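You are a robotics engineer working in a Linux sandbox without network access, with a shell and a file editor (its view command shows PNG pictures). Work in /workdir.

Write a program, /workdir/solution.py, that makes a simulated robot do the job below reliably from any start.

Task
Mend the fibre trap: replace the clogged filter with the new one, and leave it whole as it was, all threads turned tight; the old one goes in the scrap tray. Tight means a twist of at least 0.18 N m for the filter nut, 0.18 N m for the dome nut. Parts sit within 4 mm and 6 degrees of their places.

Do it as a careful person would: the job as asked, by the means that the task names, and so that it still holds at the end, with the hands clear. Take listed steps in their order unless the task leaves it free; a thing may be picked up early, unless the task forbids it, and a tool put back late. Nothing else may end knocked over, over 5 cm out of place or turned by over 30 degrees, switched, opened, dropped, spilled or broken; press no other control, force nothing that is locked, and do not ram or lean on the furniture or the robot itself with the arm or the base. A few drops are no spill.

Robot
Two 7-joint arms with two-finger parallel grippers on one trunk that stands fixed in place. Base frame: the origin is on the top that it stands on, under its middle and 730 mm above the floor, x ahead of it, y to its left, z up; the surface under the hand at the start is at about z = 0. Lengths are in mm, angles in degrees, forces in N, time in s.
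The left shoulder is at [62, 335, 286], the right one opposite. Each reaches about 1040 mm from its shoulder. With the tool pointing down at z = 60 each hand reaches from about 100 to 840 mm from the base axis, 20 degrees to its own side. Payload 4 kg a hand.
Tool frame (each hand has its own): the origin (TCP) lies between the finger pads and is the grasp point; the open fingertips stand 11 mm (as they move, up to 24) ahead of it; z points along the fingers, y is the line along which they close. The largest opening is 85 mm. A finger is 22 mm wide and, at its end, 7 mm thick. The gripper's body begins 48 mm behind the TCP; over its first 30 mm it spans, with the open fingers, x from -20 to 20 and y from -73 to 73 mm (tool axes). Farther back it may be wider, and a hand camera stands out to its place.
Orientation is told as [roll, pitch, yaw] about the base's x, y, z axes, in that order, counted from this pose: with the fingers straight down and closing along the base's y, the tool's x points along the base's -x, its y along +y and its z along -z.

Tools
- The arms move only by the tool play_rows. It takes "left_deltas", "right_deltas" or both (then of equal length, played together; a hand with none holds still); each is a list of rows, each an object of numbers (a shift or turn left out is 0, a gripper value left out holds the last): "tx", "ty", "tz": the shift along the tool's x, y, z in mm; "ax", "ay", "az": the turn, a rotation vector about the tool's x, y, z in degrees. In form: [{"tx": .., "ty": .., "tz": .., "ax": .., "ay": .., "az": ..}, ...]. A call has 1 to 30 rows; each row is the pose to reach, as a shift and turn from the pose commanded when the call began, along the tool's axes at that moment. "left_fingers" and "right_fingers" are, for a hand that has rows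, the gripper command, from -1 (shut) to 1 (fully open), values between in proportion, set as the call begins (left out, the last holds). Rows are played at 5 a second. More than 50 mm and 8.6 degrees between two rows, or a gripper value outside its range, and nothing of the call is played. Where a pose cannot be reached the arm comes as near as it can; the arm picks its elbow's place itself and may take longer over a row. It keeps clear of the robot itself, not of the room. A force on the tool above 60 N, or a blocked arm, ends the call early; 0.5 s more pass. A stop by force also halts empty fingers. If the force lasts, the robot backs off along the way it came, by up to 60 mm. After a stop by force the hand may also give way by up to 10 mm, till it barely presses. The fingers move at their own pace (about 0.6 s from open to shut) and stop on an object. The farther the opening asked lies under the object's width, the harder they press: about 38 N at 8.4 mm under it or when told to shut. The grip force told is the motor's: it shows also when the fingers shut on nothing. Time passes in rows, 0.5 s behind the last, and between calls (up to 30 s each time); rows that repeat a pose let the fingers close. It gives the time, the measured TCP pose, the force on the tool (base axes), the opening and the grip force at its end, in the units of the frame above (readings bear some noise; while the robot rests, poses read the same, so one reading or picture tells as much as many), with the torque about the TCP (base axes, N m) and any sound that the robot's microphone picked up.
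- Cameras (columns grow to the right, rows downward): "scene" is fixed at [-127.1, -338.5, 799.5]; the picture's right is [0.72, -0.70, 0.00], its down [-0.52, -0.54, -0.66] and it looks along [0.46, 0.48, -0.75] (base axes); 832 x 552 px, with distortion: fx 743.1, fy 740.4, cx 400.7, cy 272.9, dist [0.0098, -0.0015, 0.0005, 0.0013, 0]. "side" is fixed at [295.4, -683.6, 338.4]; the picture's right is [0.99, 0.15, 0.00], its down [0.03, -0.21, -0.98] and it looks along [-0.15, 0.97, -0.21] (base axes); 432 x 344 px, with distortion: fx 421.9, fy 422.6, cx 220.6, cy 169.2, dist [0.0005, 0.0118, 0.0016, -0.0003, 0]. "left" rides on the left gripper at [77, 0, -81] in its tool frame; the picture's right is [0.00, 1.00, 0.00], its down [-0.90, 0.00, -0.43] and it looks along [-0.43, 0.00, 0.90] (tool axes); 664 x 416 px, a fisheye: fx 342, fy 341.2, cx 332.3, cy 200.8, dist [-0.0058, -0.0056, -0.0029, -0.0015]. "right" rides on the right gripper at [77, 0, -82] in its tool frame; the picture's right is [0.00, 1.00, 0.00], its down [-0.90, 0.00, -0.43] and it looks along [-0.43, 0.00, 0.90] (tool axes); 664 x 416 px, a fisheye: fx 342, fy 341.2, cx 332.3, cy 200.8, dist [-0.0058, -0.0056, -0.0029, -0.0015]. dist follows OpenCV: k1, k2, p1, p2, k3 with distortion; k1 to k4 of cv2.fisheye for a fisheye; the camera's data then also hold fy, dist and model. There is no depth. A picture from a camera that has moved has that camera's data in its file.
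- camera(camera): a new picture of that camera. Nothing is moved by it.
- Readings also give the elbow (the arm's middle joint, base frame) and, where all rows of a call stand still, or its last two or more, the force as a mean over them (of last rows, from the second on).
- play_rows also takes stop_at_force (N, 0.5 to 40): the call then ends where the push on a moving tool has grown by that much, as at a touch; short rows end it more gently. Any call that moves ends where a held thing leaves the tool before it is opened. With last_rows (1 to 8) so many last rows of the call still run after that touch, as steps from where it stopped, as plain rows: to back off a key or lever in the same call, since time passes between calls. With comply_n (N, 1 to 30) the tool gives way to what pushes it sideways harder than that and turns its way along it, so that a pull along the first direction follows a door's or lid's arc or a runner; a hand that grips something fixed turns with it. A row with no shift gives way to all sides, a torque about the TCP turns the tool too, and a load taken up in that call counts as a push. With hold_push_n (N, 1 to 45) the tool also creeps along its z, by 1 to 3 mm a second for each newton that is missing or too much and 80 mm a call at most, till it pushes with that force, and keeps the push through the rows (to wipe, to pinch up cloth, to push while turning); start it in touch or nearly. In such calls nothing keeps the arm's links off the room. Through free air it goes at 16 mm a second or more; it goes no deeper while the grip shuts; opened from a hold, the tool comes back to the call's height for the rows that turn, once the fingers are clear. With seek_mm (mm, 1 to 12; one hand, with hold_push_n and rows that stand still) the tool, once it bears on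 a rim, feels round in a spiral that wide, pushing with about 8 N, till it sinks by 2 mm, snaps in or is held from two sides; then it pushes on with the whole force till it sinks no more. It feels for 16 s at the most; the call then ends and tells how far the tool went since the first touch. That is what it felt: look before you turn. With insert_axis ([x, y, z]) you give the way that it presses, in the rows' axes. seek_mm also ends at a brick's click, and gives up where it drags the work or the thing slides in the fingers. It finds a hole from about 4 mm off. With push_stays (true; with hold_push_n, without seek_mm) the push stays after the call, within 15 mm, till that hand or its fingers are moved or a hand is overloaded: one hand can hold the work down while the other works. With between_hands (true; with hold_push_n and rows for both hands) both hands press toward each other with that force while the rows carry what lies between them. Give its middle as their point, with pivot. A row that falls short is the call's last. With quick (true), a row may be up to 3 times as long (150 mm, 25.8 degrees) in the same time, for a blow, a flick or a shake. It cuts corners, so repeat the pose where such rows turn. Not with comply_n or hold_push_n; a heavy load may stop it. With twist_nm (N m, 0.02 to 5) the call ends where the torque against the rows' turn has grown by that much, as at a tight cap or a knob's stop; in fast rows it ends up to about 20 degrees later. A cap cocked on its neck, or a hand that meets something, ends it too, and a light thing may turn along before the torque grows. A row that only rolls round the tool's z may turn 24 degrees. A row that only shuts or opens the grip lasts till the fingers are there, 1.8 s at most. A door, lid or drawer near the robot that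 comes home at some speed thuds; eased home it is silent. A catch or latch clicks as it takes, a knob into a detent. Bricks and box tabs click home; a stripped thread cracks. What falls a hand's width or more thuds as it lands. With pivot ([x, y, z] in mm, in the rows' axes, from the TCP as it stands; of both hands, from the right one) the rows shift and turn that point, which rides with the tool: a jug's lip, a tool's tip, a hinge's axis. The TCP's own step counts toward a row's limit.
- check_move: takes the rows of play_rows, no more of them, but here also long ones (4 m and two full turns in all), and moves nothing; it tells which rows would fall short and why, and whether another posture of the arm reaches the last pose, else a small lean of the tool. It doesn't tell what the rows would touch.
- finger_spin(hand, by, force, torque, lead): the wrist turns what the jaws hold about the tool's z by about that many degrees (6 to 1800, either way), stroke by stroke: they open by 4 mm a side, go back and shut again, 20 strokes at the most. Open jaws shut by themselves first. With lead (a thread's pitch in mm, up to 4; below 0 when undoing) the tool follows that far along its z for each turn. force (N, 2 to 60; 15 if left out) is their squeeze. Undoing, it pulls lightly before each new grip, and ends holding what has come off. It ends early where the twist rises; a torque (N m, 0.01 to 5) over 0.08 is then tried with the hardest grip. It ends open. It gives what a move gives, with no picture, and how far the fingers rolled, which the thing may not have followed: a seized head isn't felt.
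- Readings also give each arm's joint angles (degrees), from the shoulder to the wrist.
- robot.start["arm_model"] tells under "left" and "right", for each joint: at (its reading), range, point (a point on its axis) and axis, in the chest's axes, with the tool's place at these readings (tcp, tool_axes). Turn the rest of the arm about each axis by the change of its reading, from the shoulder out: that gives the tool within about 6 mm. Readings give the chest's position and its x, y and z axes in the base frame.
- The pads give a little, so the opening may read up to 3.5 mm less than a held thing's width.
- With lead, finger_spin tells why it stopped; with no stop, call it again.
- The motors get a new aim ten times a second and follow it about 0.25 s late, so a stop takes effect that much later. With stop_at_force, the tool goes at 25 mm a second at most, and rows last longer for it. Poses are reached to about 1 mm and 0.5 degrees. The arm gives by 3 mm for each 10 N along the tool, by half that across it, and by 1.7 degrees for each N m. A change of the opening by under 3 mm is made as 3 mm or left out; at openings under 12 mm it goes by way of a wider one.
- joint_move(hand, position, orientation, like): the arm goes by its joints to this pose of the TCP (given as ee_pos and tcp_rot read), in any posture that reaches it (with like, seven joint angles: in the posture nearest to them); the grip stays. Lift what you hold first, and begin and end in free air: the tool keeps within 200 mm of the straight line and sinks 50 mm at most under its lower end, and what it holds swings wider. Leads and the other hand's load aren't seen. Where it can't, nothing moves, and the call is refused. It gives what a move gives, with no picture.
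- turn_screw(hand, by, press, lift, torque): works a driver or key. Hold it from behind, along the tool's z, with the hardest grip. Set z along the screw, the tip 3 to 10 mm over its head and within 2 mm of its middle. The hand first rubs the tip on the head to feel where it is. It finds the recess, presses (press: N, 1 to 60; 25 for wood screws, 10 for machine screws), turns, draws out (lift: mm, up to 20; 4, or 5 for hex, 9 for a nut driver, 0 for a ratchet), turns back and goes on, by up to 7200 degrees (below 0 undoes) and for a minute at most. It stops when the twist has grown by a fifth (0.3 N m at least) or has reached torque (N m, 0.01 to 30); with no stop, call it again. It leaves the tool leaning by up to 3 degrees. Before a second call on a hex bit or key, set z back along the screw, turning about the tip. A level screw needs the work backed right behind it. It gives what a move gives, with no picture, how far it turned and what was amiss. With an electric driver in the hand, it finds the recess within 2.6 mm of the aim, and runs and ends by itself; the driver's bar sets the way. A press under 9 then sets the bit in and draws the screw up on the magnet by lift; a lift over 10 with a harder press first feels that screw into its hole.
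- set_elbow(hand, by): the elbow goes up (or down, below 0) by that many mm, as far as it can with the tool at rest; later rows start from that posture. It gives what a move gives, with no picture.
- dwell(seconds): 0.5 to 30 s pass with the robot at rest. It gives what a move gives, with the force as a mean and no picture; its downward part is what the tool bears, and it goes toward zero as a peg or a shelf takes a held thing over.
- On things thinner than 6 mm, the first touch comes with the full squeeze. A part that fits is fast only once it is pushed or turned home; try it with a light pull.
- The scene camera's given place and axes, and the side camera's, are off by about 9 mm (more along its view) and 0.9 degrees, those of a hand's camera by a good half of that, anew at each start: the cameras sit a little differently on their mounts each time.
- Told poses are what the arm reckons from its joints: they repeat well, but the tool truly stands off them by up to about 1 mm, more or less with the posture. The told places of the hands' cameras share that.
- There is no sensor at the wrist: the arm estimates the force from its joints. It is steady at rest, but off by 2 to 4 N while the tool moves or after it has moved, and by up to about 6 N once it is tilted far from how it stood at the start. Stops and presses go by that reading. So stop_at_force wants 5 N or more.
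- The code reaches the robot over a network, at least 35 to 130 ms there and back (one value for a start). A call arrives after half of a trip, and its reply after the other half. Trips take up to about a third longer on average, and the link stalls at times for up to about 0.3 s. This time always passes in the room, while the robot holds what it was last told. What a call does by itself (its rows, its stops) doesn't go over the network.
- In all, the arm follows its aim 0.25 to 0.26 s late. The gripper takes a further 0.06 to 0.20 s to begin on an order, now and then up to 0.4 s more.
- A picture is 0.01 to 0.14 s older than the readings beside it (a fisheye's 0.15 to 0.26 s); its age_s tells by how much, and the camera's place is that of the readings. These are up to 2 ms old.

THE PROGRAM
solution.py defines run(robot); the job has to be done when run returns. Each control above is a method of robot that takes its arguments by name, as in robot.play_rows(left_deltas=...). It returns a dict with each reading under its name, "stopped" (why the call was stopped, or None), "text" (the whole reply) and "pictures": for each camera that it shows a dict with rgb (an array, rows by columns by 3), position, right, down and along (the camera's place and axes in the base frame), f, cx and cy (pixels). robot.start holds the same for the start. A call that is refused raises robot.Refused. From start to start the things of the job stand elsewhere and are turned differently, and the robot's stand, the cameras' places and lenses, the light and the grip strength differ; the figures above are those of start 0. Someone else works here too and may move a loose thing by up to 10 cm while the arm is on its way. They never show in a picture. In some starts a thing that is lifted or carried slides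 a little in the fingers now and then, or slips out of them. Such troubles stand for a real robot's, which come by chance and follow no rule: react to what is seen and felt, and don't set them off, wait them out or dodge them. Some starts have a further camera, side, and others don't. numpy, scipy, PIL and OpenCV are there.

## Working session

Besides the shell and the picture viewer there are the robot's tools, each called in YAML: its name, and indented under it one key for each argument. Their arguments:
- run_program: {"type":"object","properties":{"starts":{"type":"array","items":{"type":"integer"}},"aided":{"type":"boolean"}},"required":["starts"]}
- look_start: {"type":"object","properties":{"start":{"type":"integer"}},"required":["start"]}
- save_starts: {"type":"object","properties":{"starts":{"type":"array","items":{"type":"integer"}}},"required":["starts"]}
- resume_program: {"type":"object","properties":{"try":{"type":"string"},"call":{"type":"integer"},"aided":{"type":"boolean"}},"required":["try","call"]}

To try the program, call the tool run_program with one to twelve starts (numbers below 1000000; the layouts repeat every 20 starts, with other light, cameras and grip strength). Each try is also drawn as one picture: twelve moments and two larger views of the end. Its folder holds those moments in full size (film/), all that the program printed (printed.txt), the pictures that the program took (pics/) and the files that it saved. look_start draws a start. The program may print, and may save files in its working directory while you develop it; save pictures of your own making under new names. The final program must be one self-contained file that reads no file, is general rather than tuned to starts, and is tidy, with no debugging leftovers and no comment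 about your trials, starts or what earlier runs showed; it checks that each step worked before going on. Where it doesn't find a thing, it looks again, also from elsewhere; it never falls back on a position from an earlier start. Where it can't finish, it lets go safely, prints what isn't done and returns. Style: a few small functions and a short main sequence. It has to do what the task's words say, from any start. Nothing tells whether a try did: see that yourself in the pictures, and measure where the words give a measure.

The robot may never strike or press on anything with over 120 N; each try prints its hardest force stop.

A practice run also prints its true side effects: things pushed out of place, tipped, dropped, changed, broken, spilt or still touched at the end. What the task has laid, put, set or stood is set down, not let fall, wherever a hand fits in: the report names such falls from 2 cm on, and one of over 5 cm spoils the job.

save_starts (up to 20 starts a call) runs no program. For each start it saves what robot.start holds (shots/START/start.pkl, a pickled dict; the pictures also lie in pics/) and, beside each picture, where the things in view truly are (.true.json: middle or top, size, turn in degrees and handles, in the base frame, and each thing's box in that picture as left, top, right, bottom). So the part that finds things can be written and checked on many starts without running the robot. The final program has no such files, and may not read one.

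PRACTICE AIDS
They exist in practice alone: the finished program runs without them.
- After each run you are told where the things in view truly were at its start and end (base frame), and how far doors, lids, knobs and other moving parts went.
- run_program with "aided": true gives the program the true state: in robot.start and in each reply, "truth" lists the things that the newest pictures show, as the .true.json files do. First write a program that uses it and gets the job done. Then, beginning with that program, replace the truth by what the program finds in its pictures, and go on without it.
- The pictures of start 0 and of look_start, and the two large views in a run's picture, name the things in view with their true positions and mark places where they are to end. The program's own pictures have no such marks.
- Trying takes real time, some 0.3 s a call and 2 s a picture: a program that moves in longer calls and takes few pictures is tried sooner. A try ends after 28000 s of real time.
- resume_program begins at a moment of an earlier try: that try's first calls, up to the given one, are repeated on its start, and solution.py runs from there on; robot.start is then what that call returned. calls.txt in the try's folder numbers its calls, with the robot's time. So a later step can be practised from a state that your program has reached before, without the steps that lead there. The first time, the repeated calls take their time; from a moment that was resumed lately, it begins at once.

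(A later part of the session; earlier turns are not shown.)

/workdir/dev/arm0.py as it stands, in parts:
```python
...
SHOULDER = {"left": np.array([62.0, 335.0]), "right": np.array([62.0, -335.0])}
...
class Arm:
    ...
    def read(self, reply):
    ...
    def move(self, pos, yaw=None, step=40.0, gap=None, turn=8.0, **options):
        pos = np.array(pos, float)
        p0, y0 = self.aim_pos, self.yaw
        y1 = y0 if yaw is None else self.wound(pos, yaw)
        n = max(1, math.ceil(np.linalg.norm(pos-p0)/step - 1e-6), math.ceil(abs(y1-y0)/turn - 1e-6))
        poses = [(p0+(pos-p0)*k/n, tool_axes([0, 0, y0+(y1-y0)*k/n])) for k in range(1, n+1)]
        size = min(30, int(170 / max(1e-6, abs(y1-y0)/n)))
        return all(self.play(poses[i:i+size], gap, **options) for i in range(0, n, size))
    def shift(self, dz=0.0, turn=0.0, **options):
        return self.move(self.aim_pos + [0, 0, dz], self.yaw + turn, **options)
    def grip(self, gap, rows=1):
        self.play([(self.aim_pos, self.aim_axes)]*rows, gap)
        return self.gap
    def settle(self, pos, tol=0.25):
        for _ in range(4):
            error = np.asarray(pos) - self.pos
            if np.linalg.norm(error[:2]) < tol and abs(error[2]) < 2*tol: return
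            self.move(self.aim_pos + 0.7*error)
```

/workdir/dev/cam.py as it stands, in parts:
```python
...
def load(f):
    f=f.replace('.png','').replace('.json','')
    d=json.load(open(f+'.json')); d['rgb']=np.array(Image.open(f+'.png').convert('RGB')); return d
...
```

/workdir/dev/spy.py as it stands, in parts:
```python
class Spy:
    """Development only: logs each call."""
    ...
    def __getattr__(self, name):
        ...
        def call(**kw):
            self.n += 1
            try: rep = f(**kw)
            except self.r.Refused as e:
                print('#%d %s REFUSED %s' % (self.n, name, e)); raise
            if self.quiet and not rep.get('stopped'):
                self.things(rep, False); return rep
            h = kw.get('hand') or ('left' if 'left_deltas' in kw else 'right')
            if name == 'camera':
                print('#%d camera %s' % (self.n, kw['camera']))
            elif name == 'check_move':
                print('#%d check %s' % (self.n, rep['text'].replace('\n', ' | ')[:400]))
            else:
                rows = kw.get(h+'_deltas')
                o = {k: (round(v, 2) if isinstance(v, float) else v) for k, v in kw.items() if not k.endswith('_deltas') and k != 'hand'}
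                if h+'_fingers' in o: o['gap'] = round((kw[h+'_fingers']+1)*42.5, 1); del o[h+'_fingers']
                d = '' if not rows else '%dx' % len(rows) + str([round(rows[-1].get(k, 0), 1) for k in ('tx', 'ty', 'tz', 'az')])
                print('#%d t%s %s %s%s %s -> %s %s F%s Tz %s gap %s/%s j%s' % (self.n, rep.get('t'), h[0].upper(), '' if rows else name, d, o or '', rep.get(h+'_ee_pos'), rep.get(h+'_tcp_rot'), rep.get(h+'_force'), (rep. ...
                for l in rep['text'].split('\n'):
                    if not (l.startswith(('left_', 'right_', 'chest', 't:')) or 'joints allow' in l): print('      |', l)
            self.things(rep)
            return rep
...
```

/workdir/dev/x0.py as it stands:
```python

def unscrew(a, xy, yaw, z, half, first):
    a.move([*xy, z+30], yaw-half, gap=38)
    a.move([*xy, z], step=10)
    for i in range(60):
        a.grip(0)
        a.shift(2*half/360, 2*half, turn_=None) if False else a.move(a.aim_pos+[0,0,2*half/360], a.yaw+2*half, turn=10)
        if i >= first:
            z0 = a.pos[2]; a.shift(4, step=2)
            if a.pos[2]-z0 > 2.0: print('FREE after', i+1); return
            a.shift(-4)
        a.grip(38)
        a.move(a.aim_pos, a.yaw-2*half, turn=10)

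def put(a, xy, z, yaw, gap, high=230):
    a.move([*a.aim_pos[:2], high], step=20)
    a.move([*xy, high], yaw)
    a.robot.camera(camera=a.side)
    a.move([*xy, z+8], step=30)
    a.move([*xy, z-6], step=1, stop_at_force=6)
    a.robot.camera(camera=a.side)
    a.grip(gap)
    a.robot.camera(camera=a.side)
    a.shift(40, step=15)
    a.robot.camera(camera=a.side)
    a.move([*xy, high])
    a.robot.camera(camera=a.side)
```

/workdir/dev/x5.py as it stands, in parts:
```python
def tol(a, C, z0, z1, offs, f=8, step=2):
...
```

```bash
cd /workdir; grep -v "camera" runs/013_start0/printed.txt | grep -v "stopped in row" | grep -v -E "leaflet|tray|cover" | cut -c1-150 | sed 's/ j\[.*//; s/ \[5[78].0, 5[78].0, [0-9]*.0\]//' | head -28; tail -1 runs/013_start0/calls.txt;  ls runs/013_start0/pics | grep png | tr '\n' ' '
```

```text
#5 t917.9 L 16x[-0.0, 0.0, 16.0, 0.0] {'stop_at_force': 6} -> [239.9, -134.8, 28.3] [-0.1, 0.1, 90.3] F[-1.0, -0.1, -2.0] Tz -0.01 gap 24.0/37.7
      truth filter lid [242.0, -136.0, 7.0] yaw -90.0 tilt 0 [0.0, 13.0]
#15 t928.3 L 3x[0.0, 0.0, 0.0, 0.0] {'gap': 54.5} -> [234.7, 29.8, 84.5] [0.3, -0.1, 90.3] F[-2.4, -1.1, -0.6] Tz -0.16 gap 55.7/2.0
      truth new filter [237.0, 30.0, 48.0] yaw 55.0 tilt 0 [14.0, 82.0] [44.0, 44.0, 68.0]
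      truth foam sleeve [236.0, 30.0, 51.0] yaw -107.0 tilt 0 [16.0, 85.0]
#17 t931.4 L 12x[0.3, -0.9, -116.2, 0.0]  -> [236.0, 29.4, 200.5] [0.3, -0.1, 90.3] F[-1.6, -1.5, -2.4] Tz -0.23 gap 55.7/1.7
      truth foam sleeve [237.0, 29.0, 167.0] yaw -107.0 tilt 0 [132.0, 201.0]
OFFSET (0, 0)
#21 t939.5 L 28x[-0.0, -0.0, 82.1, 0.0] {'stop_at_force': 8} -> [235.7, 30.1, 77.9] [0.0, 0.0, 90.3] F[0.4, -0.8, 0.7] Tz 0.13 gap 55.0/0.7
      truth new filter [237.0, 30.0, 48.0] yaw 56.0 tilt 0 [14.0, 82.0] [44.0, 44.0, 68.0]
      truth foam sleeve [237.0, 29.0, 51.0] yaw -105.0 tilt 0 [16.0, 85.0]
OFFSET (1.5, 0)
#28 t951.8 L 28x[-0.4, -0.2, 81.6, 0.0] {'stop_at_force': 8} -> [237.7, 30.0, 78.0] [0.1, 0.0, 90.3] F[-2.9, -1.0, -1.8] Tz -0.2 gap 55.0/1.2
      truth new filter [238.0, 30.0, 48.0] yaw 54.0 tilt 0 [14.0, 82.0] [44.0, 44.0, 68.0]
      truth foam sleeve [239.0, 29.0, 51.0] yaw -105.0 tilt 0 [16.0, 85.0]
OFFSET (3, 0)
#35 t964.1 L 28x[0.1, 0.6, 82.3, 0.0] {'stop_at_force': 8} -> [238.4, 29.9, 78.0] [0.1, 0.0, 90.3] F[-3.6, -0.4, -0.9] Tz -0.07 gap 55.0/0.8
      truth foam sleeve [240.0, 30.0, 51.0] yaw -105.0 tilt 0 [16.0, 85.0]
OFFSET (0, -2)
#42 t976.5 L 28x[-0.7, -0.3, 82.3, 0.0] {'stop_at_force': 8} -> [236.4, 27.9, 77.8] [0.0, 0.0, 90.3] F[-0.6, -1.8, -0.9] Tz -0.04 gap 55.0/1.4
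      truth new filter [237.0, 29.0, 48.0] yaw 57.0 tilt 0 [14.0, 82.0] [44.0, 44.0, 68.0]
      truth foam sleeve [238.0, 28.0, 51.0] yaw -105.0 tilt 0 [16.0, 85.0]
OFFSET (0, 2)
#49 t988.9 L 28x[0.1, 0.3, 82.8, 0.0] {'stop_at_force': 8} -> [236.3, 31.8, 77.7] [0.1, 0.0, 90.3] F[-1.4, -1.0, -2.1] Tz -0.19 gap 55.0/0.8
      truth new filter [237.0, 31.0, 48.0] yaw 56.0 tilt 0 [14.0, 82.0] [44.0, 44.0, 68.0]
      truth foam sleeve [238.0, 32.0, 51.0] yaw -105.0 tilt 0 [16.0, 85.0]
OFFSET (0, 0)
#56 t1001.1 L 28x[0.1, -0.6, 82.1, 0.0] {'stop_at_force': 8} -> [236.4, 30.6, 77.8] [0.1, 0.0, 90.3] F[-0.9, 0.3, -0.8] Tz -0.12 gap 55.0/0.3
761 1030.3 s play_rows
749_left.png 764_left.png 766_left.png 768_left.png 811_left.png 814_left.png 826_left.png 
```

```bash
cd /workdir; grep -h -A3 "finger_spin" runs/00[2-8]_start0/printed.txt | cut -c1-330 | head -30
```

```text
(no output)
```

```bash
cd /workdir; grep -l "finger_spin" runs/*/calls.txt; for r in $(grep -l "finger_spin" runs/*/calls.txt); do d=$(dirname $r); grep finger_spin $r | head -5; grep -i -E "roll|spin|stroke" $d/printed.txt | cut -c1-400 | head -8; done
```

```text
runs/003_start0/calls.txt
41 85.8 s finger_spin
44 113.0 s finger_spin
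fingers rolled: -98.0
strokes: 4
fingers rolled: -8.0
strokes: 2
```

```bash
cd /workdir; python - <<'EOF'
s=open('/workdir/dev/x5.py').read()
s=s[:s.index('def run')]
s+='''
def twist_test(L, deg):
    L.grip(0); L.shift(0, -deg, turn=5) if False else L.move(L.aim_pos, L.yaw-deg, turn=5)
    a = L.robot.dwell(seconds=0.5)[L.side+'_ft_torque'][2]
    L.grip(42); b = L.robot.dwell(seconds=0.5)[L.side+'_ft_torque'][2]
    print('TWIST', deg, round(a-b, 2))
    L.move(L.aim_pos, L.yaw+deg)

def run(robot):
    r0 = robot.dwell(seconds=0.5)
    robot = Spy(robot)
    L, R = Arm(robot, 'left', r0), Arm(robot, 'right', r0)
    cam = lambda c='left': robot.camera(camera=c)
    def Q(v): robot.quiet = v
    C = (235.8, 30.3); N = (134.8, 29.8)
    Q(1); L.grip(44); L.move([*C, 200]); cam(); L.move([*N, 200]); L.move([*N, 70]); cam(); L.move([*N, 27.5], step=15); L.settle([*N, 27.5]); cam(); Q(0)
    L.grip(0); cam(); L.move([*N, 200]); L.move([*C, 200], 220); cam()
    tol(L, C, 143, 120, [(0, 0), (1, 0), (2, 0), (-1, 0), (0, -1), (0, 1), (0,0)], step=1.5, f=6)
    L.move([*C, 120], step=1.5, stop_at_force=6); cam()
    for i in range(6):
        L.grip(0); L.move(L.aim_pos-[0,0,240/360], L.yaw-240, turn=10)
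        Q(1); L.grip(42); L.move(L.aim_pos, L.yaw+240, turn=10); Q(0)
    L.move(L.aim_pos, 100)
    r = robot.finger_spin(hand='left', by=1100, force=15, torque=0.3, lead=1)
    L = Arm(robot, 'left', r)
    Q(1)
    for d in (5, 10, 10): twist_test(L, d)
    cam()
'''
open('/workdir/dev/x7.py','w').write(s)
EOF
cat dev/arm0.py dev/spy.py dev/x0.py dev/x7.py > solution.py
```

```text
(no output)
```

resume_program:
  try: "013_start0"
  call: 761
  aided: true

```text
start 0: the program ran to its end; ended at 1171 s after 115 calls; force stops 0; side effects: none; picture: runs/014_start0/film.png
truly, at the start (base frame, mm): new filter middle [295.0, -162.0, 34.0], turned 53.0 degrees; foam sleeve middle [237.0, 30.0, 51.0], turned -90.0 degrees; filter lid middle [237.0, 30.0, 92.0], turned -90.0 degrees; trap dome middle [237.0, 30.0, 106.0], turned -90.0 degrees; filter nut middle [237.0, 30.0, 105.0], turned -90.0 degrees; dome nut middle [237.0, 118.0, 63.0], turned -90.0 degrees; dome nut middle [237.0, -58.0, 63.0], turned -90.0 degrees; scrap tray top [336.0, 334.0, 4.0], turned -105.0 degrees; fibre trap leaflet middle [483.0, -1.0, 133.0], turned -90.0 degrees; scrap tray middle [336.0, 334.0, 15.0], turned -105.0 degrees; clamp bar middle [247.0, -327.0, 21.0], turned 0.0 degrees
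truly, at the end (base frame, mm): foam sleeve middle [238.0, 30.0, 51.0], turned -105.0 degrees; filter lid middle [238.0, 30.0, 92.0], turned -91.0 degrees; trap dome middle [59.0, -189.0, 56.0], turned -1.0 degrees; filter nut middle [237.0, 30.0, 111.0], turned 8.0 degrees; dome nut middle [150.0, 170.0, 7.0], turned -67.0 degrees; dome nut middle [138.0, -109.0, 7.0], turned -67.0 degrees; clogged filter middle [336.0, 335.0, 38.0], turned 0.0 degrees; scrap tray top [336.0, 334.0, 4.0], turned -105.0 degrees; fibre trap leaflet middle [483.0, -1.0, 133.0], turned -90.0 degrees; scrap tray middle [336.0, 334.0, 15.0], turned -105.0 degrees; clamp bar middle [247.0, -327.0, 21.0], turned 0.0 degrees; strip cover middle [362.0, -635.0, 56.0], turned -90.0 degrees; insulating bar middle [247.0, -462.0, 25.0], turned 0.0 degrees; heating strip middle [247.0, -420.0, 19.0], turned 0.0 degrees; clamp bar middle [247.0, -375.0, 21.0], turned 0.0 degrees; sealer leaflet middle [536.0, -705.0, 133.0], turned -90.0 degrees
[-0.1, 0.2, -140.1] F[-3.3, -1.9, -2.2] Tz -0.25 gap 0.0/27.1 j[23, 119, -87]
#69 t1098.8 L 17x[-0.0, 0.0, 0.5, 170.0]  -> [235.8, 30.4, 141.7] [0.2, 0.1, 49.7] F[-2.1, -0.8, -0.9] Tz -0.3 gap 0.0/26.9 j[-18, 118, 61]
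#70 t1100.9 L 7x[0.0, 0.0, 0.2, 70.0]  -> [236.4, 29.8, 141.7] [-0.3, 0.1, -20.4] F[-2.3, -2.1, 0.0] Tz -0.16 gap 0.0/27.1 j[-37, 117, 120]
#74 t1109.6 L 1x[0.0, 0.0, 0.0, 0.0] {'gap': 0.0} -> [236.1, 30.8, 141.3] [0.1, -0.4, -139.9] F[-1.7, 0.6, 0.3] Tz -0.18 gap 0.0/27.9 j[22, 119, -87]
#75 t1110.8 L 17x[0.0, 0.0, 0.5, 170.0]  -> [236.3, 30.6, 141.3] [0.0, -0.3, -155.3] F[-1.1, -1.0, -0.5] Tz 0.0 gap 0.0/30.2 j[18, 119, -74]
      | stopped in row 2 (left hand): the held thing left the tool; the commanded pose is now the measured one
#78 t1116.1 L 1x[0.0, 0.0, 0.0, 0.0] {'gap': 0.0} -> [236.0, 31.1, 141.3] [-0.1, -0.1, 84.6] F[-0.8, -2.3, -1.9] Tz -0.12 gap 0.0/28.2 j[-12, 118, 29]
#79 t1119.1 L 12x[0.0, 0.0, 0.7, -120.0]  -> [236.2, 30.5, 141.3] [0.1, -0.1, -155.2] F[-1.3, -1.0, 1.3] Tz -0.12 gap 0.0/28.0 j[17, 119, -75]
#82 t1124.4 L 1x[0.0, 0.0, 0.0, 0.0] {'gap': 0.0} -> [236.1, 30.9, 141.4] [0.0, -0.2, 84.5] F[-1.9, -1.9, 0.7] Tz -0.27 gap 0.0/28.1 j[-11, 118, 30]
#83 t1125.8 L 12x[0.0, 0.0, 0.7, -120.0]  -> [236.3, 31.3, 141.5] [0.1, -0.2, 107.4] F[-1.4, -2.0, -1.3] Tz -0.02 gap 0.0/23.9 j[-6, 118, 10]
      | stopped in row 3 (left hand): the held thing left the tool; the commanded pose is now the measured one
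#86 t1131.5 L 1x[0.0, 0.0, 0.0, 0.0] {'gap': 0.0} -> [236.6, 30.8, 141.6] [-0.1, 0.1, -12.4] F[-0.9, 1.3, -1.2] Tz -0.06 gap 0.0/22.9 j[-37, 118, 112]
#87 t1134.5 L 12x[0.0, 0.0, 0.7, -120.0]  -> [236.0, 31.0, 141.4] [-0.1, -0.1, 107.6] F[-2.0, -2.7, 2.2] Tz -0.15 gap 0.0/22.8 j[-7, 118, 8]
#90 t1139.8 L 1x[0.0, 0.0, 0.0, 0.0] {'gap': 0.0} -> [235.9, 30.8, 141.7] [-0.2, -0.1, -12.5] F[-0.9, -0.5, 1.7] Tz -0.09 gap 0.0/27.5 j[-38, 118, 111]
#91 t1142.7 L 12x[0.0, 0.0, 0.7, -120.0]  -> [236.1, 30.9, 141.5] [0.1, -0.1, 107.7] F[-2.2, -1.0, 0.8] Tz -0.14 gap 0.0/28.1 j[-7, 118, 9]
#94 t1150.2 L 15x[0.0, 0.0, 0.0, -112.6]  -> [236.3, 30.6, 139.7] [0.2, 0.0, 100.2] F[-0.4, -2.0, -2.8] Tz -0.3 gap 41.9/0.0 j[-8, 118, 16]
#95 t1152.5 L finger_spin {'by': 1100, 'force': 15, 'torque': 0.3, 'lead': 1} -> [236.4, 30.5, 141.6] [0.2, 0.0, 100.1] F[-0.4, -2.6, -2.1] Tz -0.31 gap 0.0/30.5 j[-9, 118, 16]
      | fingers rolled: 0.0
      | strokes: 0
      | stopped: the jaws are shut, and hold nothing
TWIST 5 0.02
TWIST 10 -0.03
TWIST 10 -0.01
```

```bash
cd /workdir; grep -v "camera" runs/014_start0/printed.txt | grep -v -E "leaflet|tray|cover" | cut -c1-150 | sed 's/ j\[.*//; s/ \[[25][78].0, [25][78].0, [0-9]*.0\]//' | head -44 | cut -c1-140; grep -n camera runs/014_start0/calls.txt | tail -8 | tr '\n' ' '; ls runs/014_start0/pics | grep png | tr '\n' ' '
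```

```text
#13 t1042.2 L 1x[0.0, 0.0, 0.0, 0.0] {'gap': 0.0} -> [135.8, 29.7, 27.4] [0.0, -0.2, 90.4] F[-1.0, -0.1, 6.6] Tz -0.07 gap 27.5/37.4
      truth filter nut [137.0, 29.0, 7.0] yaw 124.0 tilt 1 [0.0, 14.0]
#15 t1044.0 L 5x[0.2, 0.3, -174.6, 0.0]  -> [135.1, 29.2, 199.6] [0.1, -0.1, 90.4] F[-2.4, -1.7, -3.0] Tz -0.28 gap 27.5/37.8
      truth filter nut [136.0, 28.0, 179.0] yaw 124.0 tilt 1 [172.0, 186.0]
#16 t1047.9 L 17x[-0.3, -100.8, -0.3, -129.7]  -> [236.2, 29.8, 199.7] [-0.2, -0.1, -140.2] F[-0.4, -0.6, -2.3] Tz -0.2 gap 27.5/38.0
      truth filter nut [238.0, 30.0, 179.0] yaw -106.0 tilt 1 [172.0, 187.0]
      truth filter nut [238.0, 31.0, 179.0] yaw -106.0 tilt 1 [172.0, 187.0]
OFFSET (0, 0)
#22 t1054.2 L 16x[-0.1, -0.0, 23.0, 0.0] {'stop_at_force': 6} -> [235.7, 30.1, 131.5] [0.0, -0.2, -140.1] F[-1.3, -0.5, 0.4] Tz 0.02 gap 27.
      | stopped in row 10 (left hand): the force on the tool changed by as much as was asked; the commanded pose now lies on the row's line,
      truth filter nut [237.0, 30.0, 111.0] yaw -109.0 tilt 0 [104.0, 118.0]
OFFSET (1, 0)
#29 t1061.8 L 16x[0.3, -0.1, 23.0, 0.0] {'stop_at_force': 6} -> [236.0, 30.3, 131.9] [0.0, 0.3, -140.1] F[-1.9, -1.7, -3.1] Tz -0.17 gap 25.
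      | stopped in row 11 (left hand): the force on the tool changed by as much as was asked; the commanded pose now lies on the row's line,
#32 t1064.6 L 1x[0.9, 0.8, -7.1, 0.0]  -> [240.1, 30.9, 149.8] [0.0, -0.3, -140.1] F[-0.3, -2.0, -2.2] Tz -0.12 gap 0.0/26.7
      | stopped in row 1 (left hand): the held thing left the tool; the commanded pose is now the measured one
#33 t1065.1 L 1x[-1.5, -0.7, 4.8, 0.0]  -> [238.7, 30.6, 146.4] [-0.1, -0.3, -140.0] F[-1.1, -0.7, -2.0] Tz -0.08 gap 0.0/26.8
      | stopped in row 1 (left hand): the held thing left the tool; the commanded pose is now the measured one
OFFSET (2, 0)
#36 t1068.0 L 16x[0.2, 0.2, 23.2, 0.0] {'stop_at_force': 6} -> [237.3, 30.2, 141.5] [-0.1, 0.2, -140.1] F[0.0, 0.4, -1.3] Tz -0.06 gap 0.0/2
      | stopped in row 4 (left hand): the force on the tool changed by as much as was asked; the commanded pose now lies on the row's line, 
OFFSET (-1, 0)
#43 t1074.1 L 16x[0.2, -0.2, 23.3, 0.0] {'stop_at_force': 6} -> [235.0, 30.1, 141.5] [0.0, -0.3, -140.1] F[-1.7, -0.2, -2.2] Tz 0.07 gap 0.0
      | stopped in row 5 (left hand): the force on the tool changed by as much as was asked; the commanded pose now lies on the row's line, 
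OFFSET (0, -1)
#50 t1079.9 L 16x[-0.7, -0.4, 23.2, 0.0] {'stop_at_force': 6} -> [235.8, 29.4, 141.6] [-0.1, 0.2, -140.1] F[-2.2, -0.5, -0.4] Tz -0.05 gap 0
      | stopped in row 3 (left hand): the force on the tool changed by as much as was asked; the commanded pose now lies on the row's line, 
OFFSET (0, 1)
#57 t1085.6 L 16x[-0.1, 0.8, 23.4, 0.0] {'stop_at_force': 6} -> [235.6, 31.3, 141.6] [-0.1, 0.2, -140.1] F[-3.7, -1.4, 0.7] Tz -0.17 gap 0.0
      | stopped in row 3 (left hand): the force on the tool changed by as much as was asked; the commanded pose now lies on the row's line, 
OFFSET (0, 0)
#64 t1091.6 L 16x[0.1, -0.9, 23.1, 0.0] {'stop_at_force': 6} -> [235.7, 30.3, 141.6] [0.4, -0.3, -140.1] F[-3.0, -1.0, -0.4] Tz -0.14 gap 0.
      | stopped in row 4 (left hand): the force on the tool changed by as much as was asked; the commanded pose now lies on the row's line, 
#66 t1094.0 L 16x[0.1, 0.1, 23.0, 0.0] {'stop_at_force': 6} -> [236.2, 29.9, 141.8] [-0.1, 0.2, -140.1] F[-3.3, -1.9, -1.8] Tz -0.25 gap 0.0
      | stopped in row 5 (left hand): the force on the tool changed by as much as was asked; the commanded pose now lies on the row's line, 
#68 t1094.9 L 1x[0.0, 0.0, 0.0, 0.0] {'gap': 0.0} -> [236.1, 30.0, 141.8] [-0.1, 0.2, -140.1] F[-3.3, -1.9, -2.2] Tz -0.25 gap 0.0/27.1
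#69 t1098.8 L 17x[-0.0, 0.0, 0.5, 170.0]  -> [235.8, 30.4, 141.7] [0.2, 0.1, 49.7] F[-2.1, -0.8, -0.9] Tz -0.3 gap 0.0/26.9
#70 t1100.9 L 7x[0.0, 0.0, 0.2, 70.0]  -> [236.4, 29.8, 141.7] [-0.3, 0.1, -20.4] F[-2.3, -2.1, 0.0] Tz -0.16 gap 0.0/27.1
#74 t1109.6 L 1x[0.0, 0.0, 0.0, 0.0] {'gap': 0.0} -> [236.1, 30.8, 141.3] [0.1, -0.4, -139.9] F[-1.7, 0.6, 0.3] Tz -0.18 gap 0.0/27.9
#75 t1110.8 L 17x[0.0, 0.0, 0.5, 170.0]  -> [236.3, 30.6, 141.3] [0.0, -0.3, -155.3] F[-1.1, -1.0, -0.5] Tz 0.0 gap 0.0/30.2
      | stopped in row 2 (left hand): the held thing left the tool; the commanded pose is now the measured one
#78 t1116.1 L 1x[0.0, 0.0, 0.0, 0.0] {'gap': 0.0} -> [236.0, 31.1, 141.3] [-0.1, -0.1, 84.6] F[-0.8, -2.3, -1.9] Tz -0.12 gap 0.0/28.2
#79 t1119.1 L 12x[0.0, 0.0, 0.7, -120.0]  -> [236.2, 30.5, 141.3] [0.1, -0.1, -155.2] F[-1.3, -1.0, 1.3] Tz -0.12 gap 0.0/28.0
#82 t1124.4 L 1x[0.0, 0.0, 0.0, 0.0] {'gap': 0.0} -> [236.1, 30.9, 141.4] [0.0, -0.2, 84.5] F[-1.9, -1.9, 0.7] Tz -0.27 gap 0.0/28.1
760:760 1025.2 s camera 765:765 1033.6 s camera 768:768 1036.3 s camera 774:774 1040.5 s camera 776:776 1042.2 s camera 779:779 1048.0 s camera 829:829 1094.1 s camera 876:876 1170.9 s camera 833_left.png 836_left.png 842_left.png 844_left.png 847_left.png 898_left.png 946_left.png 
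```

```bash
cd /workdir; python - <<'EOF'
s=open('/workdir/dev/x7.py').read()
s=s[:s.index('def run')]
s+='''
def run(robot):
    r0 = robot.dwell(seconds=0.5)
    robot = Spy(robot)
    L, R = Arm(robot, 'left', r0), Arm(robot, 'right', r0)
    cam = lambda c='left': robot.camera(camera=c)
    def Q(v): robot.quiet = v
    C = (235.8, 30.3)
    Q(1); L.grip(42); L.move([*C, 129], 100, step=5); L.settle([*C, 129]); cam(); Q(0)
    r = robot.finger_spin(hand='left', by=1500, force=15, torque=0.3, lead=1)
    cam()
    r = robot.finger_spin(hand='left', by=1200, force=15, torque=0.3, lead=1)
    L = Arm(robot, 'left', r)
    Q(1)
    L.grip(42); L.move([*C, 124], 100)
    for d in (5, 10, 10): twist_test(L, d)
    cam()
    D = (58, -189)
    L.move([*C, 260]); L.move([*D, 260], 179, gap=60); cam(); L.move([*D, 150]); cam(); L.move([*D, 108], step=10); L.settle([*D, 108]); cam(); Q(0)
    L.grip(0); cam(); L.move([*D, 260], step=20); L.move([*C, 260], 90); cam(); L.move([*C, 185], step=15, stop_at_force=8); cam()
    tol(L, C, 182, 150, [(0, 0), (1, 0), (2, 0), (-1, 0), (0, -1), (0, 1), (0,0)], step=1.5, f=8)
    cam()
'''
open('/workdir/dev/x8.py','w').write(s)
EOF
cat dev/arm0.py dev/spy.py dev/x0.py dev/x8.py > solution.py
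```

```text
(no output)
```

resume_program:
  try: "014_start0"
  call: 876
  aided: true

```text
start 0: the program ran to its end; ended at 1402 s after 96 calls; force stops 0; side effects: ft dome is still touched; picture: runs/015_start0/film.png
truly, at the start (base frame, mm): new filter middle [295.0, -162.0, 34.0], turned 53.0 degrees; foam sleeve middle [237.0, 30.0, 51.0], turned -90.0 degrees; filter lid middle [237.0, 30.0, 92.0], turned -90.0 degrees; trap dome middle [237.0, 30.0, 106.0], turned -90.0 degrees; filter nut middle [237.0, 30.0, 105.0], turned -90.0 degrees; dome nut middle [237.0, 118.0, 63.0], turned -90.0 degrees; dome nut middle [237.0, -58.0, 63.0], turned -90.0 degrees; scrap tray top [336.0, 334.0, 4.0], turned -105.0 degrees; fibre trap leaflet middle [483.0, -1.0, 133.0], turned -90.0 degrees; scrap tray middle [336.0, 334.0, 15.0], turned -105.0 degrees; clamp bar middle [247.0, -327.0, 21.0], turned 0.0 degrees
truly, at the end (base frame, mm): foam sleeve middle [238.0, 32.0, 51.0], turned -108.0 degrees; filter lid middle [237.0, 30.0, 92.0], turned -100.0 degrees; trap dome middle [211.0, 4.0, 159.0], turned -15.0 degrees; filter nut middle [237.0, 30.0, 106.0], turned -54.0 degrees; dome nut middle [150.0, 170.0, 7.0], turned -67.0 degrees; dome nut middle [138.0, -109.0, 7.0], turned -67.0 degrees; clogged filter middle [336.0, 335.0, 38.0], turned 0.0 degrees; scrap tray top [336.0, 334.0, 4.0], turned -105.0 degrees; fibre trap leaflet middle [483.0, -1.0, 133.0], turned -90.0 degrees; scrap tray middle [336.0, 334.0, 15.0], turned -105.0 degrees; strip cover middle [362.0, -635.0, 56.0], turned -90.0 degrees; clamp bar middle [247.0, -327.0, 21.0], turned 0.0 degrees; insulating bar middle [247.0, -462.0, 25.0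], turned 0.0 degrees; cover block middle [362.0, -635.0, 25.0], turned -90.0 degrees; heating strip middle [247.0, -420.0, 19.0], turned 0.0 degrees; clamp bar middle [247.0, -375.0, 21.0], turned 0.0 degrees
 the commanded pose now lies on the row's line, as far along as the tool got
      truth trap dome [214.0, 1.0, 157.0] yaw -13.0 tilt 68 [29.0, 284.0] [202.0, 112.0, 111.0]
OFFSET (2, 0)
#69 t1376.7 L 19x[0.1, -0.3, 27.2, 0.0] {'stop_at_force': 8} -> [238.0, 30.8, 181.5] [-0.3, 0.1, -134.2] F[-2.9, 0.3, -1.8] Tz -0.15 gap 31.4/38.2 j[-120, 113, 175]
      | stopped in row 4 (left hand): the force on the tool changed by as much as was asked; the commanded pose now lies on the row's line, as far along as the tool got
      truth trap dome [213.0, 5.0, 158.0] yaw -14.0 tilt 76 [33.0, 283.0] [202.0, 112.0, 111.0]
OFFSET (-1, 0)
#76 t1385.8 L 22x[-0.1, 1.0, 32.3, 0.0] {'stop_at_force': 8} -> [233.5, 27.9, 159.2] [0.0, -0.6, -134.2] F[-5.0, -2.2, -3.3] Tz 0.0 gap 31.4/37.9 j[-116, 116, 175]
      | stopped in row 20 (left hand): the force on the tool changed by as much as was asked; the commanded pose now lies on the row's line, as far along as the tool got
      truth foam sleeve [238.0, 32.0, 50.0] yaw -108.0 tilt 0 [16.0, 85.0] [57.0, 57.0, 69.0]
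      truth filter lid [237.0, 30.0, 91.0] yaw -100.0 tilt 0 [85.0, 98.0] [58.0, 58.0, 13.0]
      truth trap dome [208.0, 2.0, 137.0] yaw -16.0 tilt 77 [12.0, 261.0] [202.0, 112.0, 111.0]
OFFSET (0, -1)
#83 t1392.2 L 22x[1.5, 0.6, 32.3, -0.0] {'stop_at_force': 8} -> [235.9, 30.0, 181.5] [0.0, 0.4, -134.2] F[-0.7, 0.8, -2.4] Tz -0.16 gap 31.4/38.3 j[-118, 113, 175]
      | stopped in row 4 (left hand): the force on the tool changed by as much as was asked; the commanded pose now lies on the row's line, as far along as the tool got
      truth trap dome [210.0, 4.0, 158.0] yaw -14.0 tilt 76 [34.0, 283.0] [202.0, 112.0, 111.0]
OFFSET (0, 1)
#86 t1395.2 L 22x[0.0, 0.0, 32.0, 0.0] {'stop_at_force': 8} -> [235.9, 31.5, 181.4] [0.0, 0.0, -134.2] F[-0.2, 0.1, -3.0] Tz -0.13 gap 31.4/37.4 j[-119, 114, 175]
      | stopped in row 4 (left hand): the force on the tool changed by as much as was asked; the commanded pose now lies on the row's line, as far along as the tool got
      truth trap dome [211.0, 5.0, 159.0] yaw -15.0 tilt 76 [34.0, 283.0] [202.0, 112.0, 111.0]
OFFSET (0, 0)
#93 t1401.1 L 22x[-0.1, 0.1, 32.1, 0.0] {'stop_at_force': 8} -> [236.2, 30.2, 181.4] [-0.1, 0.0, -134.2] F[-0.5, -0.4, -2.3] Tz -0.01 gap 31.4/37.9 j[-118, 113, 175]
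      | stopped in row 4 (left hand): the force on the tool changed by as much as was asked; the commanded pose now lies on the row's line, as far along as the tool got
#95 camera left
```

```bash
cd /workdir; grep -v "camera" runs/015_start0/printed.txt | grep -v -E "leaflet|tray|cover|stopped in row" | sed 's/ j\[.*//; s/ \[[25][78].0, [25][78].0, [0-9]*.0\]//' | head -50 | cut -c1-200; grep -n camera runs/015_start0/calls.txt | tail -11 | tr '\n' ' '; ls runs/015_start0/pics | grep png | tr '\n' ' '
```

```text
#8 t1240.4 L finger_spin {'by': 1500, 'force': 15, 'torque': 0.3, 'lead': 1} -> [236.3, 29.7, 126.1] [0.2, -0.9, -110.0] F[-3.0, -0.4, -0.3] Tz -0.05 gap 41.6/0.0
      | fingers rolled: 930.0
      | strokes: 6
      truth filter nut [237.0, 30.0, 109.0] yaw 157.0 tilt 0 [102.0, 116.0]
#10 t1311.8 L finger_spin {'by': 1200, 'force': 15, 'torque': 0.3, 'lead': 1} -> [236.4, 30.0, 124.0] [-0.7, -0.9, -110.1] F[-0.6, -1.4, -1.6] Tz -0.25 gap 41.6/0.1
      | fingers rolled: 900.0
      | strokes: 6
      truth filter nut [237.0, 30.0, 106.0] yaw -24.0 tilt 0 [99.0, 113.0]
TWIST 5 0.01
TWIST 10 0.01
TWIST 10 0.0
#43 t1345.4 L 1x[0.0, 0.0, 0.0, 0.0] {'gap': 0.0} -> [58.3, -189.1, 107.1] [-0.1, 0.0, -138.0] F[-1.6, -1.3, -0.8] Tz -0.12 gap 33.9/37.7
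#45 t1347.5 L 8x[0.0, -0.1, -152.6, 0.0]  -> [57.5, -186.9, 221.6] [0.3, -0.1, -137.5] F[-1.4, -1.8, -3.5] Tz -0.19 gap 33.9/38.3
      | left hand out of reach, approached as far as the arm can: row 7 (row 7: joint 6, 7 at its end (1 is at the shoulder); short by 19.0 mm and 0.0 degrees)
      truth trap dome [59.0, -187.0, 170.0] yaw -1.0 tilt 0 [114.0, 226.0] [202.0, 112.0, 111.0]
#46 t1348.2 L 17x[278.1, -39.5, -39.1, 132.5]  -> [57.4, -185.7, 222.2] [0.3, -0.1, -138.0] F[-1.4, -1.5, -3.9] Tz -0.21 gap 33.9/38.2
      | left hand out of reach, approached as far as the arm can: row 1 (row 1: joint 6, 7 at its end (1 is at the shoulder); short by 15.0 mm and 7.0 degrees)
      truth trap dome [59.0, -186.0, 170.0] yaw -1.0 tilt 0 [114.0, 227.0] [202.0, 112.0, 111.0]
#48 t1359.2 L 19x[277.2, -41.3, 36.5, 0.0] {'stop_at_force': 8} -> [213.3, 3.6, 188.7] [0.1, -0.6, -138.2] F[-0.2, -2.0, -4.0] Tz 0.0 gap 33.6/37.7
      truth foam sleeve [239.0, 32.0, 51.0] yaw -108.0 tilt 0 [16.0, 85.0]
      truth filter lid [238.0, 30.0, 92.0] yaw -100.0 tilt 0 [85.0, 98.0]
      truth trap dome [201.0, -8.0, 142.0] yaw -3.0 tilt 31 [35.0, 248.0] [202.0, 112.0, 111.0]
OFFSET (0, 0)
#55 t1364.9 L 13x[1.1, 4.1, 17.7, 0.0] {'stop_at_force': 8} -> [240.2, 31.8, 187.8] [3.0, 0.4, -135.6] F[-2.3, -2.2, 0.2] Tz 0.1 gap 33.3/37.7
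      truth trap dome [216.0, 6.0, 159.0] yaw -22.0 tilt 71 [33.0, 285.0] [202.0, 112.0, 111.0]
OFFSET (1, 0)
#62 t1370.8 L 12x[3.6, 2.5, 16.5, 0.0] {'stop_at_force': 8} -> [237.2, 27.0, 185.5] [2.6, 0.1, -134.1] F[-1.1, -2.0, 0.0] Tz -0.05 gap 32.6/38.2
      truth trap dome [214.0, 1.0, 157.0] yaw -13.0 tilt 68 [29.0, 284.0] [202.0, 112.0, 111.0]
OFFSET (2, 0)
#69 t1376.7 L 19x[0.1, -0.3, 27.2, 0.0] {'stop_at_force': 8} -> [238.0, 30.8, 181.5] [-0.3, 0.1, -134.2] F[-2.9, 0.3, -1.8] Tz -0.15 gap 31.4/38.2
      truth trap dome [213.0, 5.0, 158.0] yaw -14.0 tilt 76 [33.0, 283.0] [202.0, 112.0, 111.0]
OFFSET (-1, 0)
#76 t1385.8 L 22x[-0.1, 1.0, 32.3, 0.0] {'stop_at_force': 8} -> [233.5, 27.9, 159.2] [0.0, -0.6, -134.2] F[-5.0, -2.2, -3.3] Tz 0.0 gap 31.4/37.9
      truth foam sleeve [238.0, 32.0, 50.0] yaw -108.0 tilt 0 [16.0, 85.0]
      truth filter lid [237.0, 30.0, 91.0] yaw -100.0 tilt 0 [85.0, 98.0]
      truth trap dome [208.0, 2.0, 137.0] yaw -16.0 tilt 77 [12.0, 261.0] [202.0, 112.0, 111.0]
OFFSET (0, -1)
#83 t1392.2 L 22x[1.5, 0.6, 32.3, -0.0] {'stop_at_force': 8} -> [235.9, 30.0, 181.5] [0.0, 0.4, -134.2] F[-0.7, 0.8, -2.4] Tz -0.16 gap 31.4/38.3
      truth trap dome [210.0, 4.0, 158.0] yaw -14.0 tilt 76 [34.0, 283.0] [202.0, 112.0, 111.0]
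OFFSET (0, 1)
#86 t1395.2 L 22x[0.0, 0.0, 32.0, 0.0] {'stop_at_force': 8} -> [235.9, 31.5, 181.4] [0.0, 0.0, -134.2] F[-0.2, 0.1, -3.0] Tz -0.13 gap 31.4/37.4
      truth trap dome [211.0, 5.0, 159.0] yaw -15.0 tilt 76 [34.0, 283.0] [202.0, 112.0, 111.0]
OFFSET (0, 0)
#93 t1401.1 L 22x[-0.1, 0.1, 32.1, 0.0] {'stop_at_force': 8} -> [236.2, 30.2, 181.4] [-0.1, 0.0, -134.2] F[-0.5, -0.4, -2.3] Tz -0.01 gap 31.4/37.9
876:876 1170.9 s camera 884:884 1177.0 s camera 886:886 1240.4 s camera 908:908 1334.7 s camera 911:911 1337.0 s camera 913:913 1339.0 s camera 919:919 1343.8 s camera 921:921 1345.5 s camera 924:924 1348.3 s camera 926:926 1359.3 s camera 972:972 1401.9 s camera 1000_left.png 1047_left.png 948_left.png 956_left.png 959_left.png 982_left.png 985_left.png 987_left.png 993_left.png 995_left.png 998_left.png 
```

```bash
cd /workdir; python - <<'EOF'
import pickle, json, glob, numpy as np
for s in range(20):
    d=pickle.load(open(f'shots/{s}/start.pkl','rb'))
    T={}
    for f in glob.glob(f'shots/{s}/pics/*.true.json'):
        j=json.load(open(f)); j=j if isinstance(j,list) else j.get('things',j)
        for t in j:
            if 'centre' in t: T[t['name']]=t
    g=lambda n:[int(v) for v in T[n]['centre'][:2]] if n in T else None
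    I=lambda v:[int(x) for x in v]
    print(s,'trap',g('trap dome'),'leaf',g('fibre trap leaflet'),'tray',g('scrap tray'),'new',g('new filter'),'L',I(d['left_ee_pos']),int(d['left_tcp_rot'][2]),I(d['left_joint angles'])[2::4],'R',I(d['right_ee_pos']),int(d['right_tcp_rot'][2]),I(d['right_joint angles'])[2::4])
m=d['arm_model']['left']
print(json.dumps(m)[:1500])
print([k for k in d.keys()], list(d['pictures']['left'].keys()))
EOF
```

```text
0 trap [237, 30] leaf [483, -1] tray [336, 334] new [295, -162] L [326, 185, 371] 0 [-5, 151] R [368, -77, 372] 0 [-15, 137]
1 trap [237, -20] leaf [484, -125] tray [364, 250] new [223, -208] L [435, 147, 293] 0 [-43, 139] R [456, -295, 344] 0 [-85, 141]
2 trap [237, 30] leaf [528, 110] tray [240, 245] new [111, -106] L [414, 197, 367] 0 [-34, 153] R [438, -137, 342] 0 [-40, 141]
3 trap [287, -70] leaf [489, -67] tray [274, 129] new [129, -193] L [537, 78, 332] 0 [-29, 141] R [478, -409, 361] 0 [61, -150]
4 trap [237, -20] leaf [481, -76] tray [265, 233] new [97, -179] L [365, 90, 395] 0 [-12, 139] R [416, -195, 365] 0 [-61, 143]
5 trap [237, 30] leaf [479, 2] tray [343, 339] new [198, -135] L [406, 214, 396] 0 [-63, 147] R [453, -77, 357] 0 [-20, 141]
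6 trap [237, -70] leaf [510, -72] tray [322, 246] new [62, -156] L [365, 85, 382] 0 [-20, 137] R [320, -196, 398] 0 [6, 152]
7 trap [237, -20] leaf [494, -84] tray [374, 275] new [223, -278] L [441, 129, 339] 0 [-30, 143] R [450, -305, 311] 0 [-81, 143]
8 trap [287, -70] leaf [551, -107] tray [296, 233] new [74, -227] L [366, 82, 345] 0 [-15, 137] R [305, -219, 400] 0 [37, 147]
9 trap [237, 30] leaf [477, 70] tray [184, 235] new [164, -124] L [415, 195, 324] 0 [-31, 152] R [357, -116, 394] 0 [-23, 141]
10 trap [237, -70] leaf [456, -146] tray [412, 206] new [260, -243] L [368, 74, 399] 0 [7, 142] R [338, -311, 389] 0 [61, 146]
11 trap [337, 30] leaf [576, -12] tray [374, 255] new [354, -201] L [484, 246, 316] 0 [-47, 152] R [423, -179, 294] 0 [-52, 140]
12 trap [287, -20] leaf [506, 74] tray [221, 202] new [414, -201] L [423, 180, 308] 0 [-53, 141] R [411, -205, 363] 0 [-64, 144]
13 trap [237, 30] leaf [490, -46] tray [251, 265] new [92, 63] L [479, 403, 325] 0 [58, -150] R [375, -21, 373] 0 [0, 135]
14 trap [237, 30] leaf [493, -34] tray [325, 294] new [161, -261] L [415, 196, 310] 0 [-70, 135] R [347, -144, 390] 0 [-23, 145]
15 trap [237, 30] leaf [503, 76] tray [295, 316] new [186, -209] L [474, 264, 339] 0 [-61, 149] R [432, -156, 360] 0 [-45, 142]
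16 trap [337, -20] leaf [610, -53] tray [313, 293] new [360, -219] L [424, 176, 307] 0 [-38, 146] R [472, -269, 334] 0 [-81, 138]
17 trap [287, 30] leaf [568, -54] tray [291, 297] new [158, -144] L [394, 236, 306] 0 [-36, 158] R [447, -104, 298] 0 [-32, 138]
18 trap [287, 30] leaf [552, 35] tray [245, 242] new [225, -219] L [419, 188, 333] 0 [-34, 150] R [415, -197, 358] 0 [-71, 138]
19 trap [337, 80] leaf [557, 23] tray [485, 361] new [376, -86] L [470, 272, 357] 0 [-66, 149] R [364, -95, 365] 0 [-17, 139]
{"at": [-34.09, 25.88, -66.64, 79.6, 23.49, 89.58, 149.54], "range": [[-175.0, 175.0], [-126.0, 126.0], [-175.0, 175.0], [2.0, 145.0], [-175.0, 175.0], [-117.0, 117.0], [-175.0, 175.0]], "point": [[60.0, 330.0, -128.3], [57.0, 334.5, 0.0], [129.4, 391.2, 189.3], [202.5, 437.6, 381.2], [379.2, 326.9, 382.1], [470.5, 273.1, 381.3], [470.1, 272.6, 213.8]], "axis": [[0.0, 0.0, -1.0], [-0.5605, 0.8281, 0.0], [0.3614, 0.2446, 0.8997], [0.4618, 0.7913, -0.4007], [0.8619, -0.507, -0.0077], [0.507, 0.862, -0.0023], [-0.0015, -0.0018, -1.0]], "slides": [false, false, false, false, false, false, false], "tcp": [469.9, 272.3, 71.8], "tool_axes": [[-1.0, 0.0, 0.0015], [0.0, 1.0, -0.0018], [-0.0015, -0.0018, -1.0]]}
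['stopped', 'text', 't', 'left_ee_pos', 'left_tcp_rot', 'left_force', 'left_ft_torque', 'left_finger_gap', 'left_grasp_force', 'left_joint angles', 'left_elbow', 'right_ee_pos', 'right_tcp_rot', 'right_force', 'right_ft_torque', 'right_finger_gap', 'right_grasp_force', 'right_joint angles', 'right_elbow', 'chest position', 'chest axes', 'pictures', 'arm_model'] ['position', 'right', 'down', 'along', 'f', 'cx', 'cy', 'fy', 'dist', 'model', 'age_s', 'rgb']
```

```bash
cd /workdir; cat > dev/x9.py <<'EOF'

def like(side, xy, yaw):
    s = 1 if side == 'left' else -1
    d = np.asarray(xy[:2]) - SHOULDER[side]
    b = math.degrees(math.atan2(d[1], d[0]))
    return [-s*b, 15, 0, 105, 0, 60, -s*((yaw-b) % 360-180)]

def run(robot):
    r0 = robot.start
    robot = Spy(robot)
    C = [t for t in r0['truth'] if t['name'] == 'trap dome'][0]['centre'][:2]
    def jm(side, pos, yaw):
        r = robot.joint_move(hand=side, position=[float(v) for v in pos], orientation=[0, 0, float((yaw+180) % 360-180)], like=like(side, pos, yaw))
        print('    ', r[side+'_joint angles'], r[side+'_elbow'])
    def rest(side):
        p = SHOULDER[side]
        r = robot.joint_move(hand=side, position=[float(p[0]+420), float(p[1]), 800], orientation=[0, 65, 180], like=[0, -5, 0, 50, 0, 70, 0])
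        print('    ', r[side+'_joint angles'], r[side+'_elbow'])
    for side in ('left', 'right'):
        rest(side); robot.camera(camera=side)
    robot.camera(camera='scene')
    for side in ('left', 'right'):
        d = np.array(C) - SHOULDER[side]; mid = math.degrees(math.atan2(d[1], d[0])) + 180
        jm(side, [*C, 340], mid)
        for z, yaws in ((340, (-140, -70, 0, 70, 140)), (205, (140, 70, 0, -70, -140))):
            for y in yaws:
                jm(side, [*C, z], mid+y); robot.dwell(seconds=0.5); robot.camera(camera=side)
        jm(side, [*C, 340], mid); rest(side)
EOF
sed -i "s/if name == 'camera':/if name == 'dwell': pass\n            elif name == 'camera':/" dev/spy.py
cat dev/arm0.py dev/spy.py dev/x9.py > solution.py
```

```text
(no output)
```

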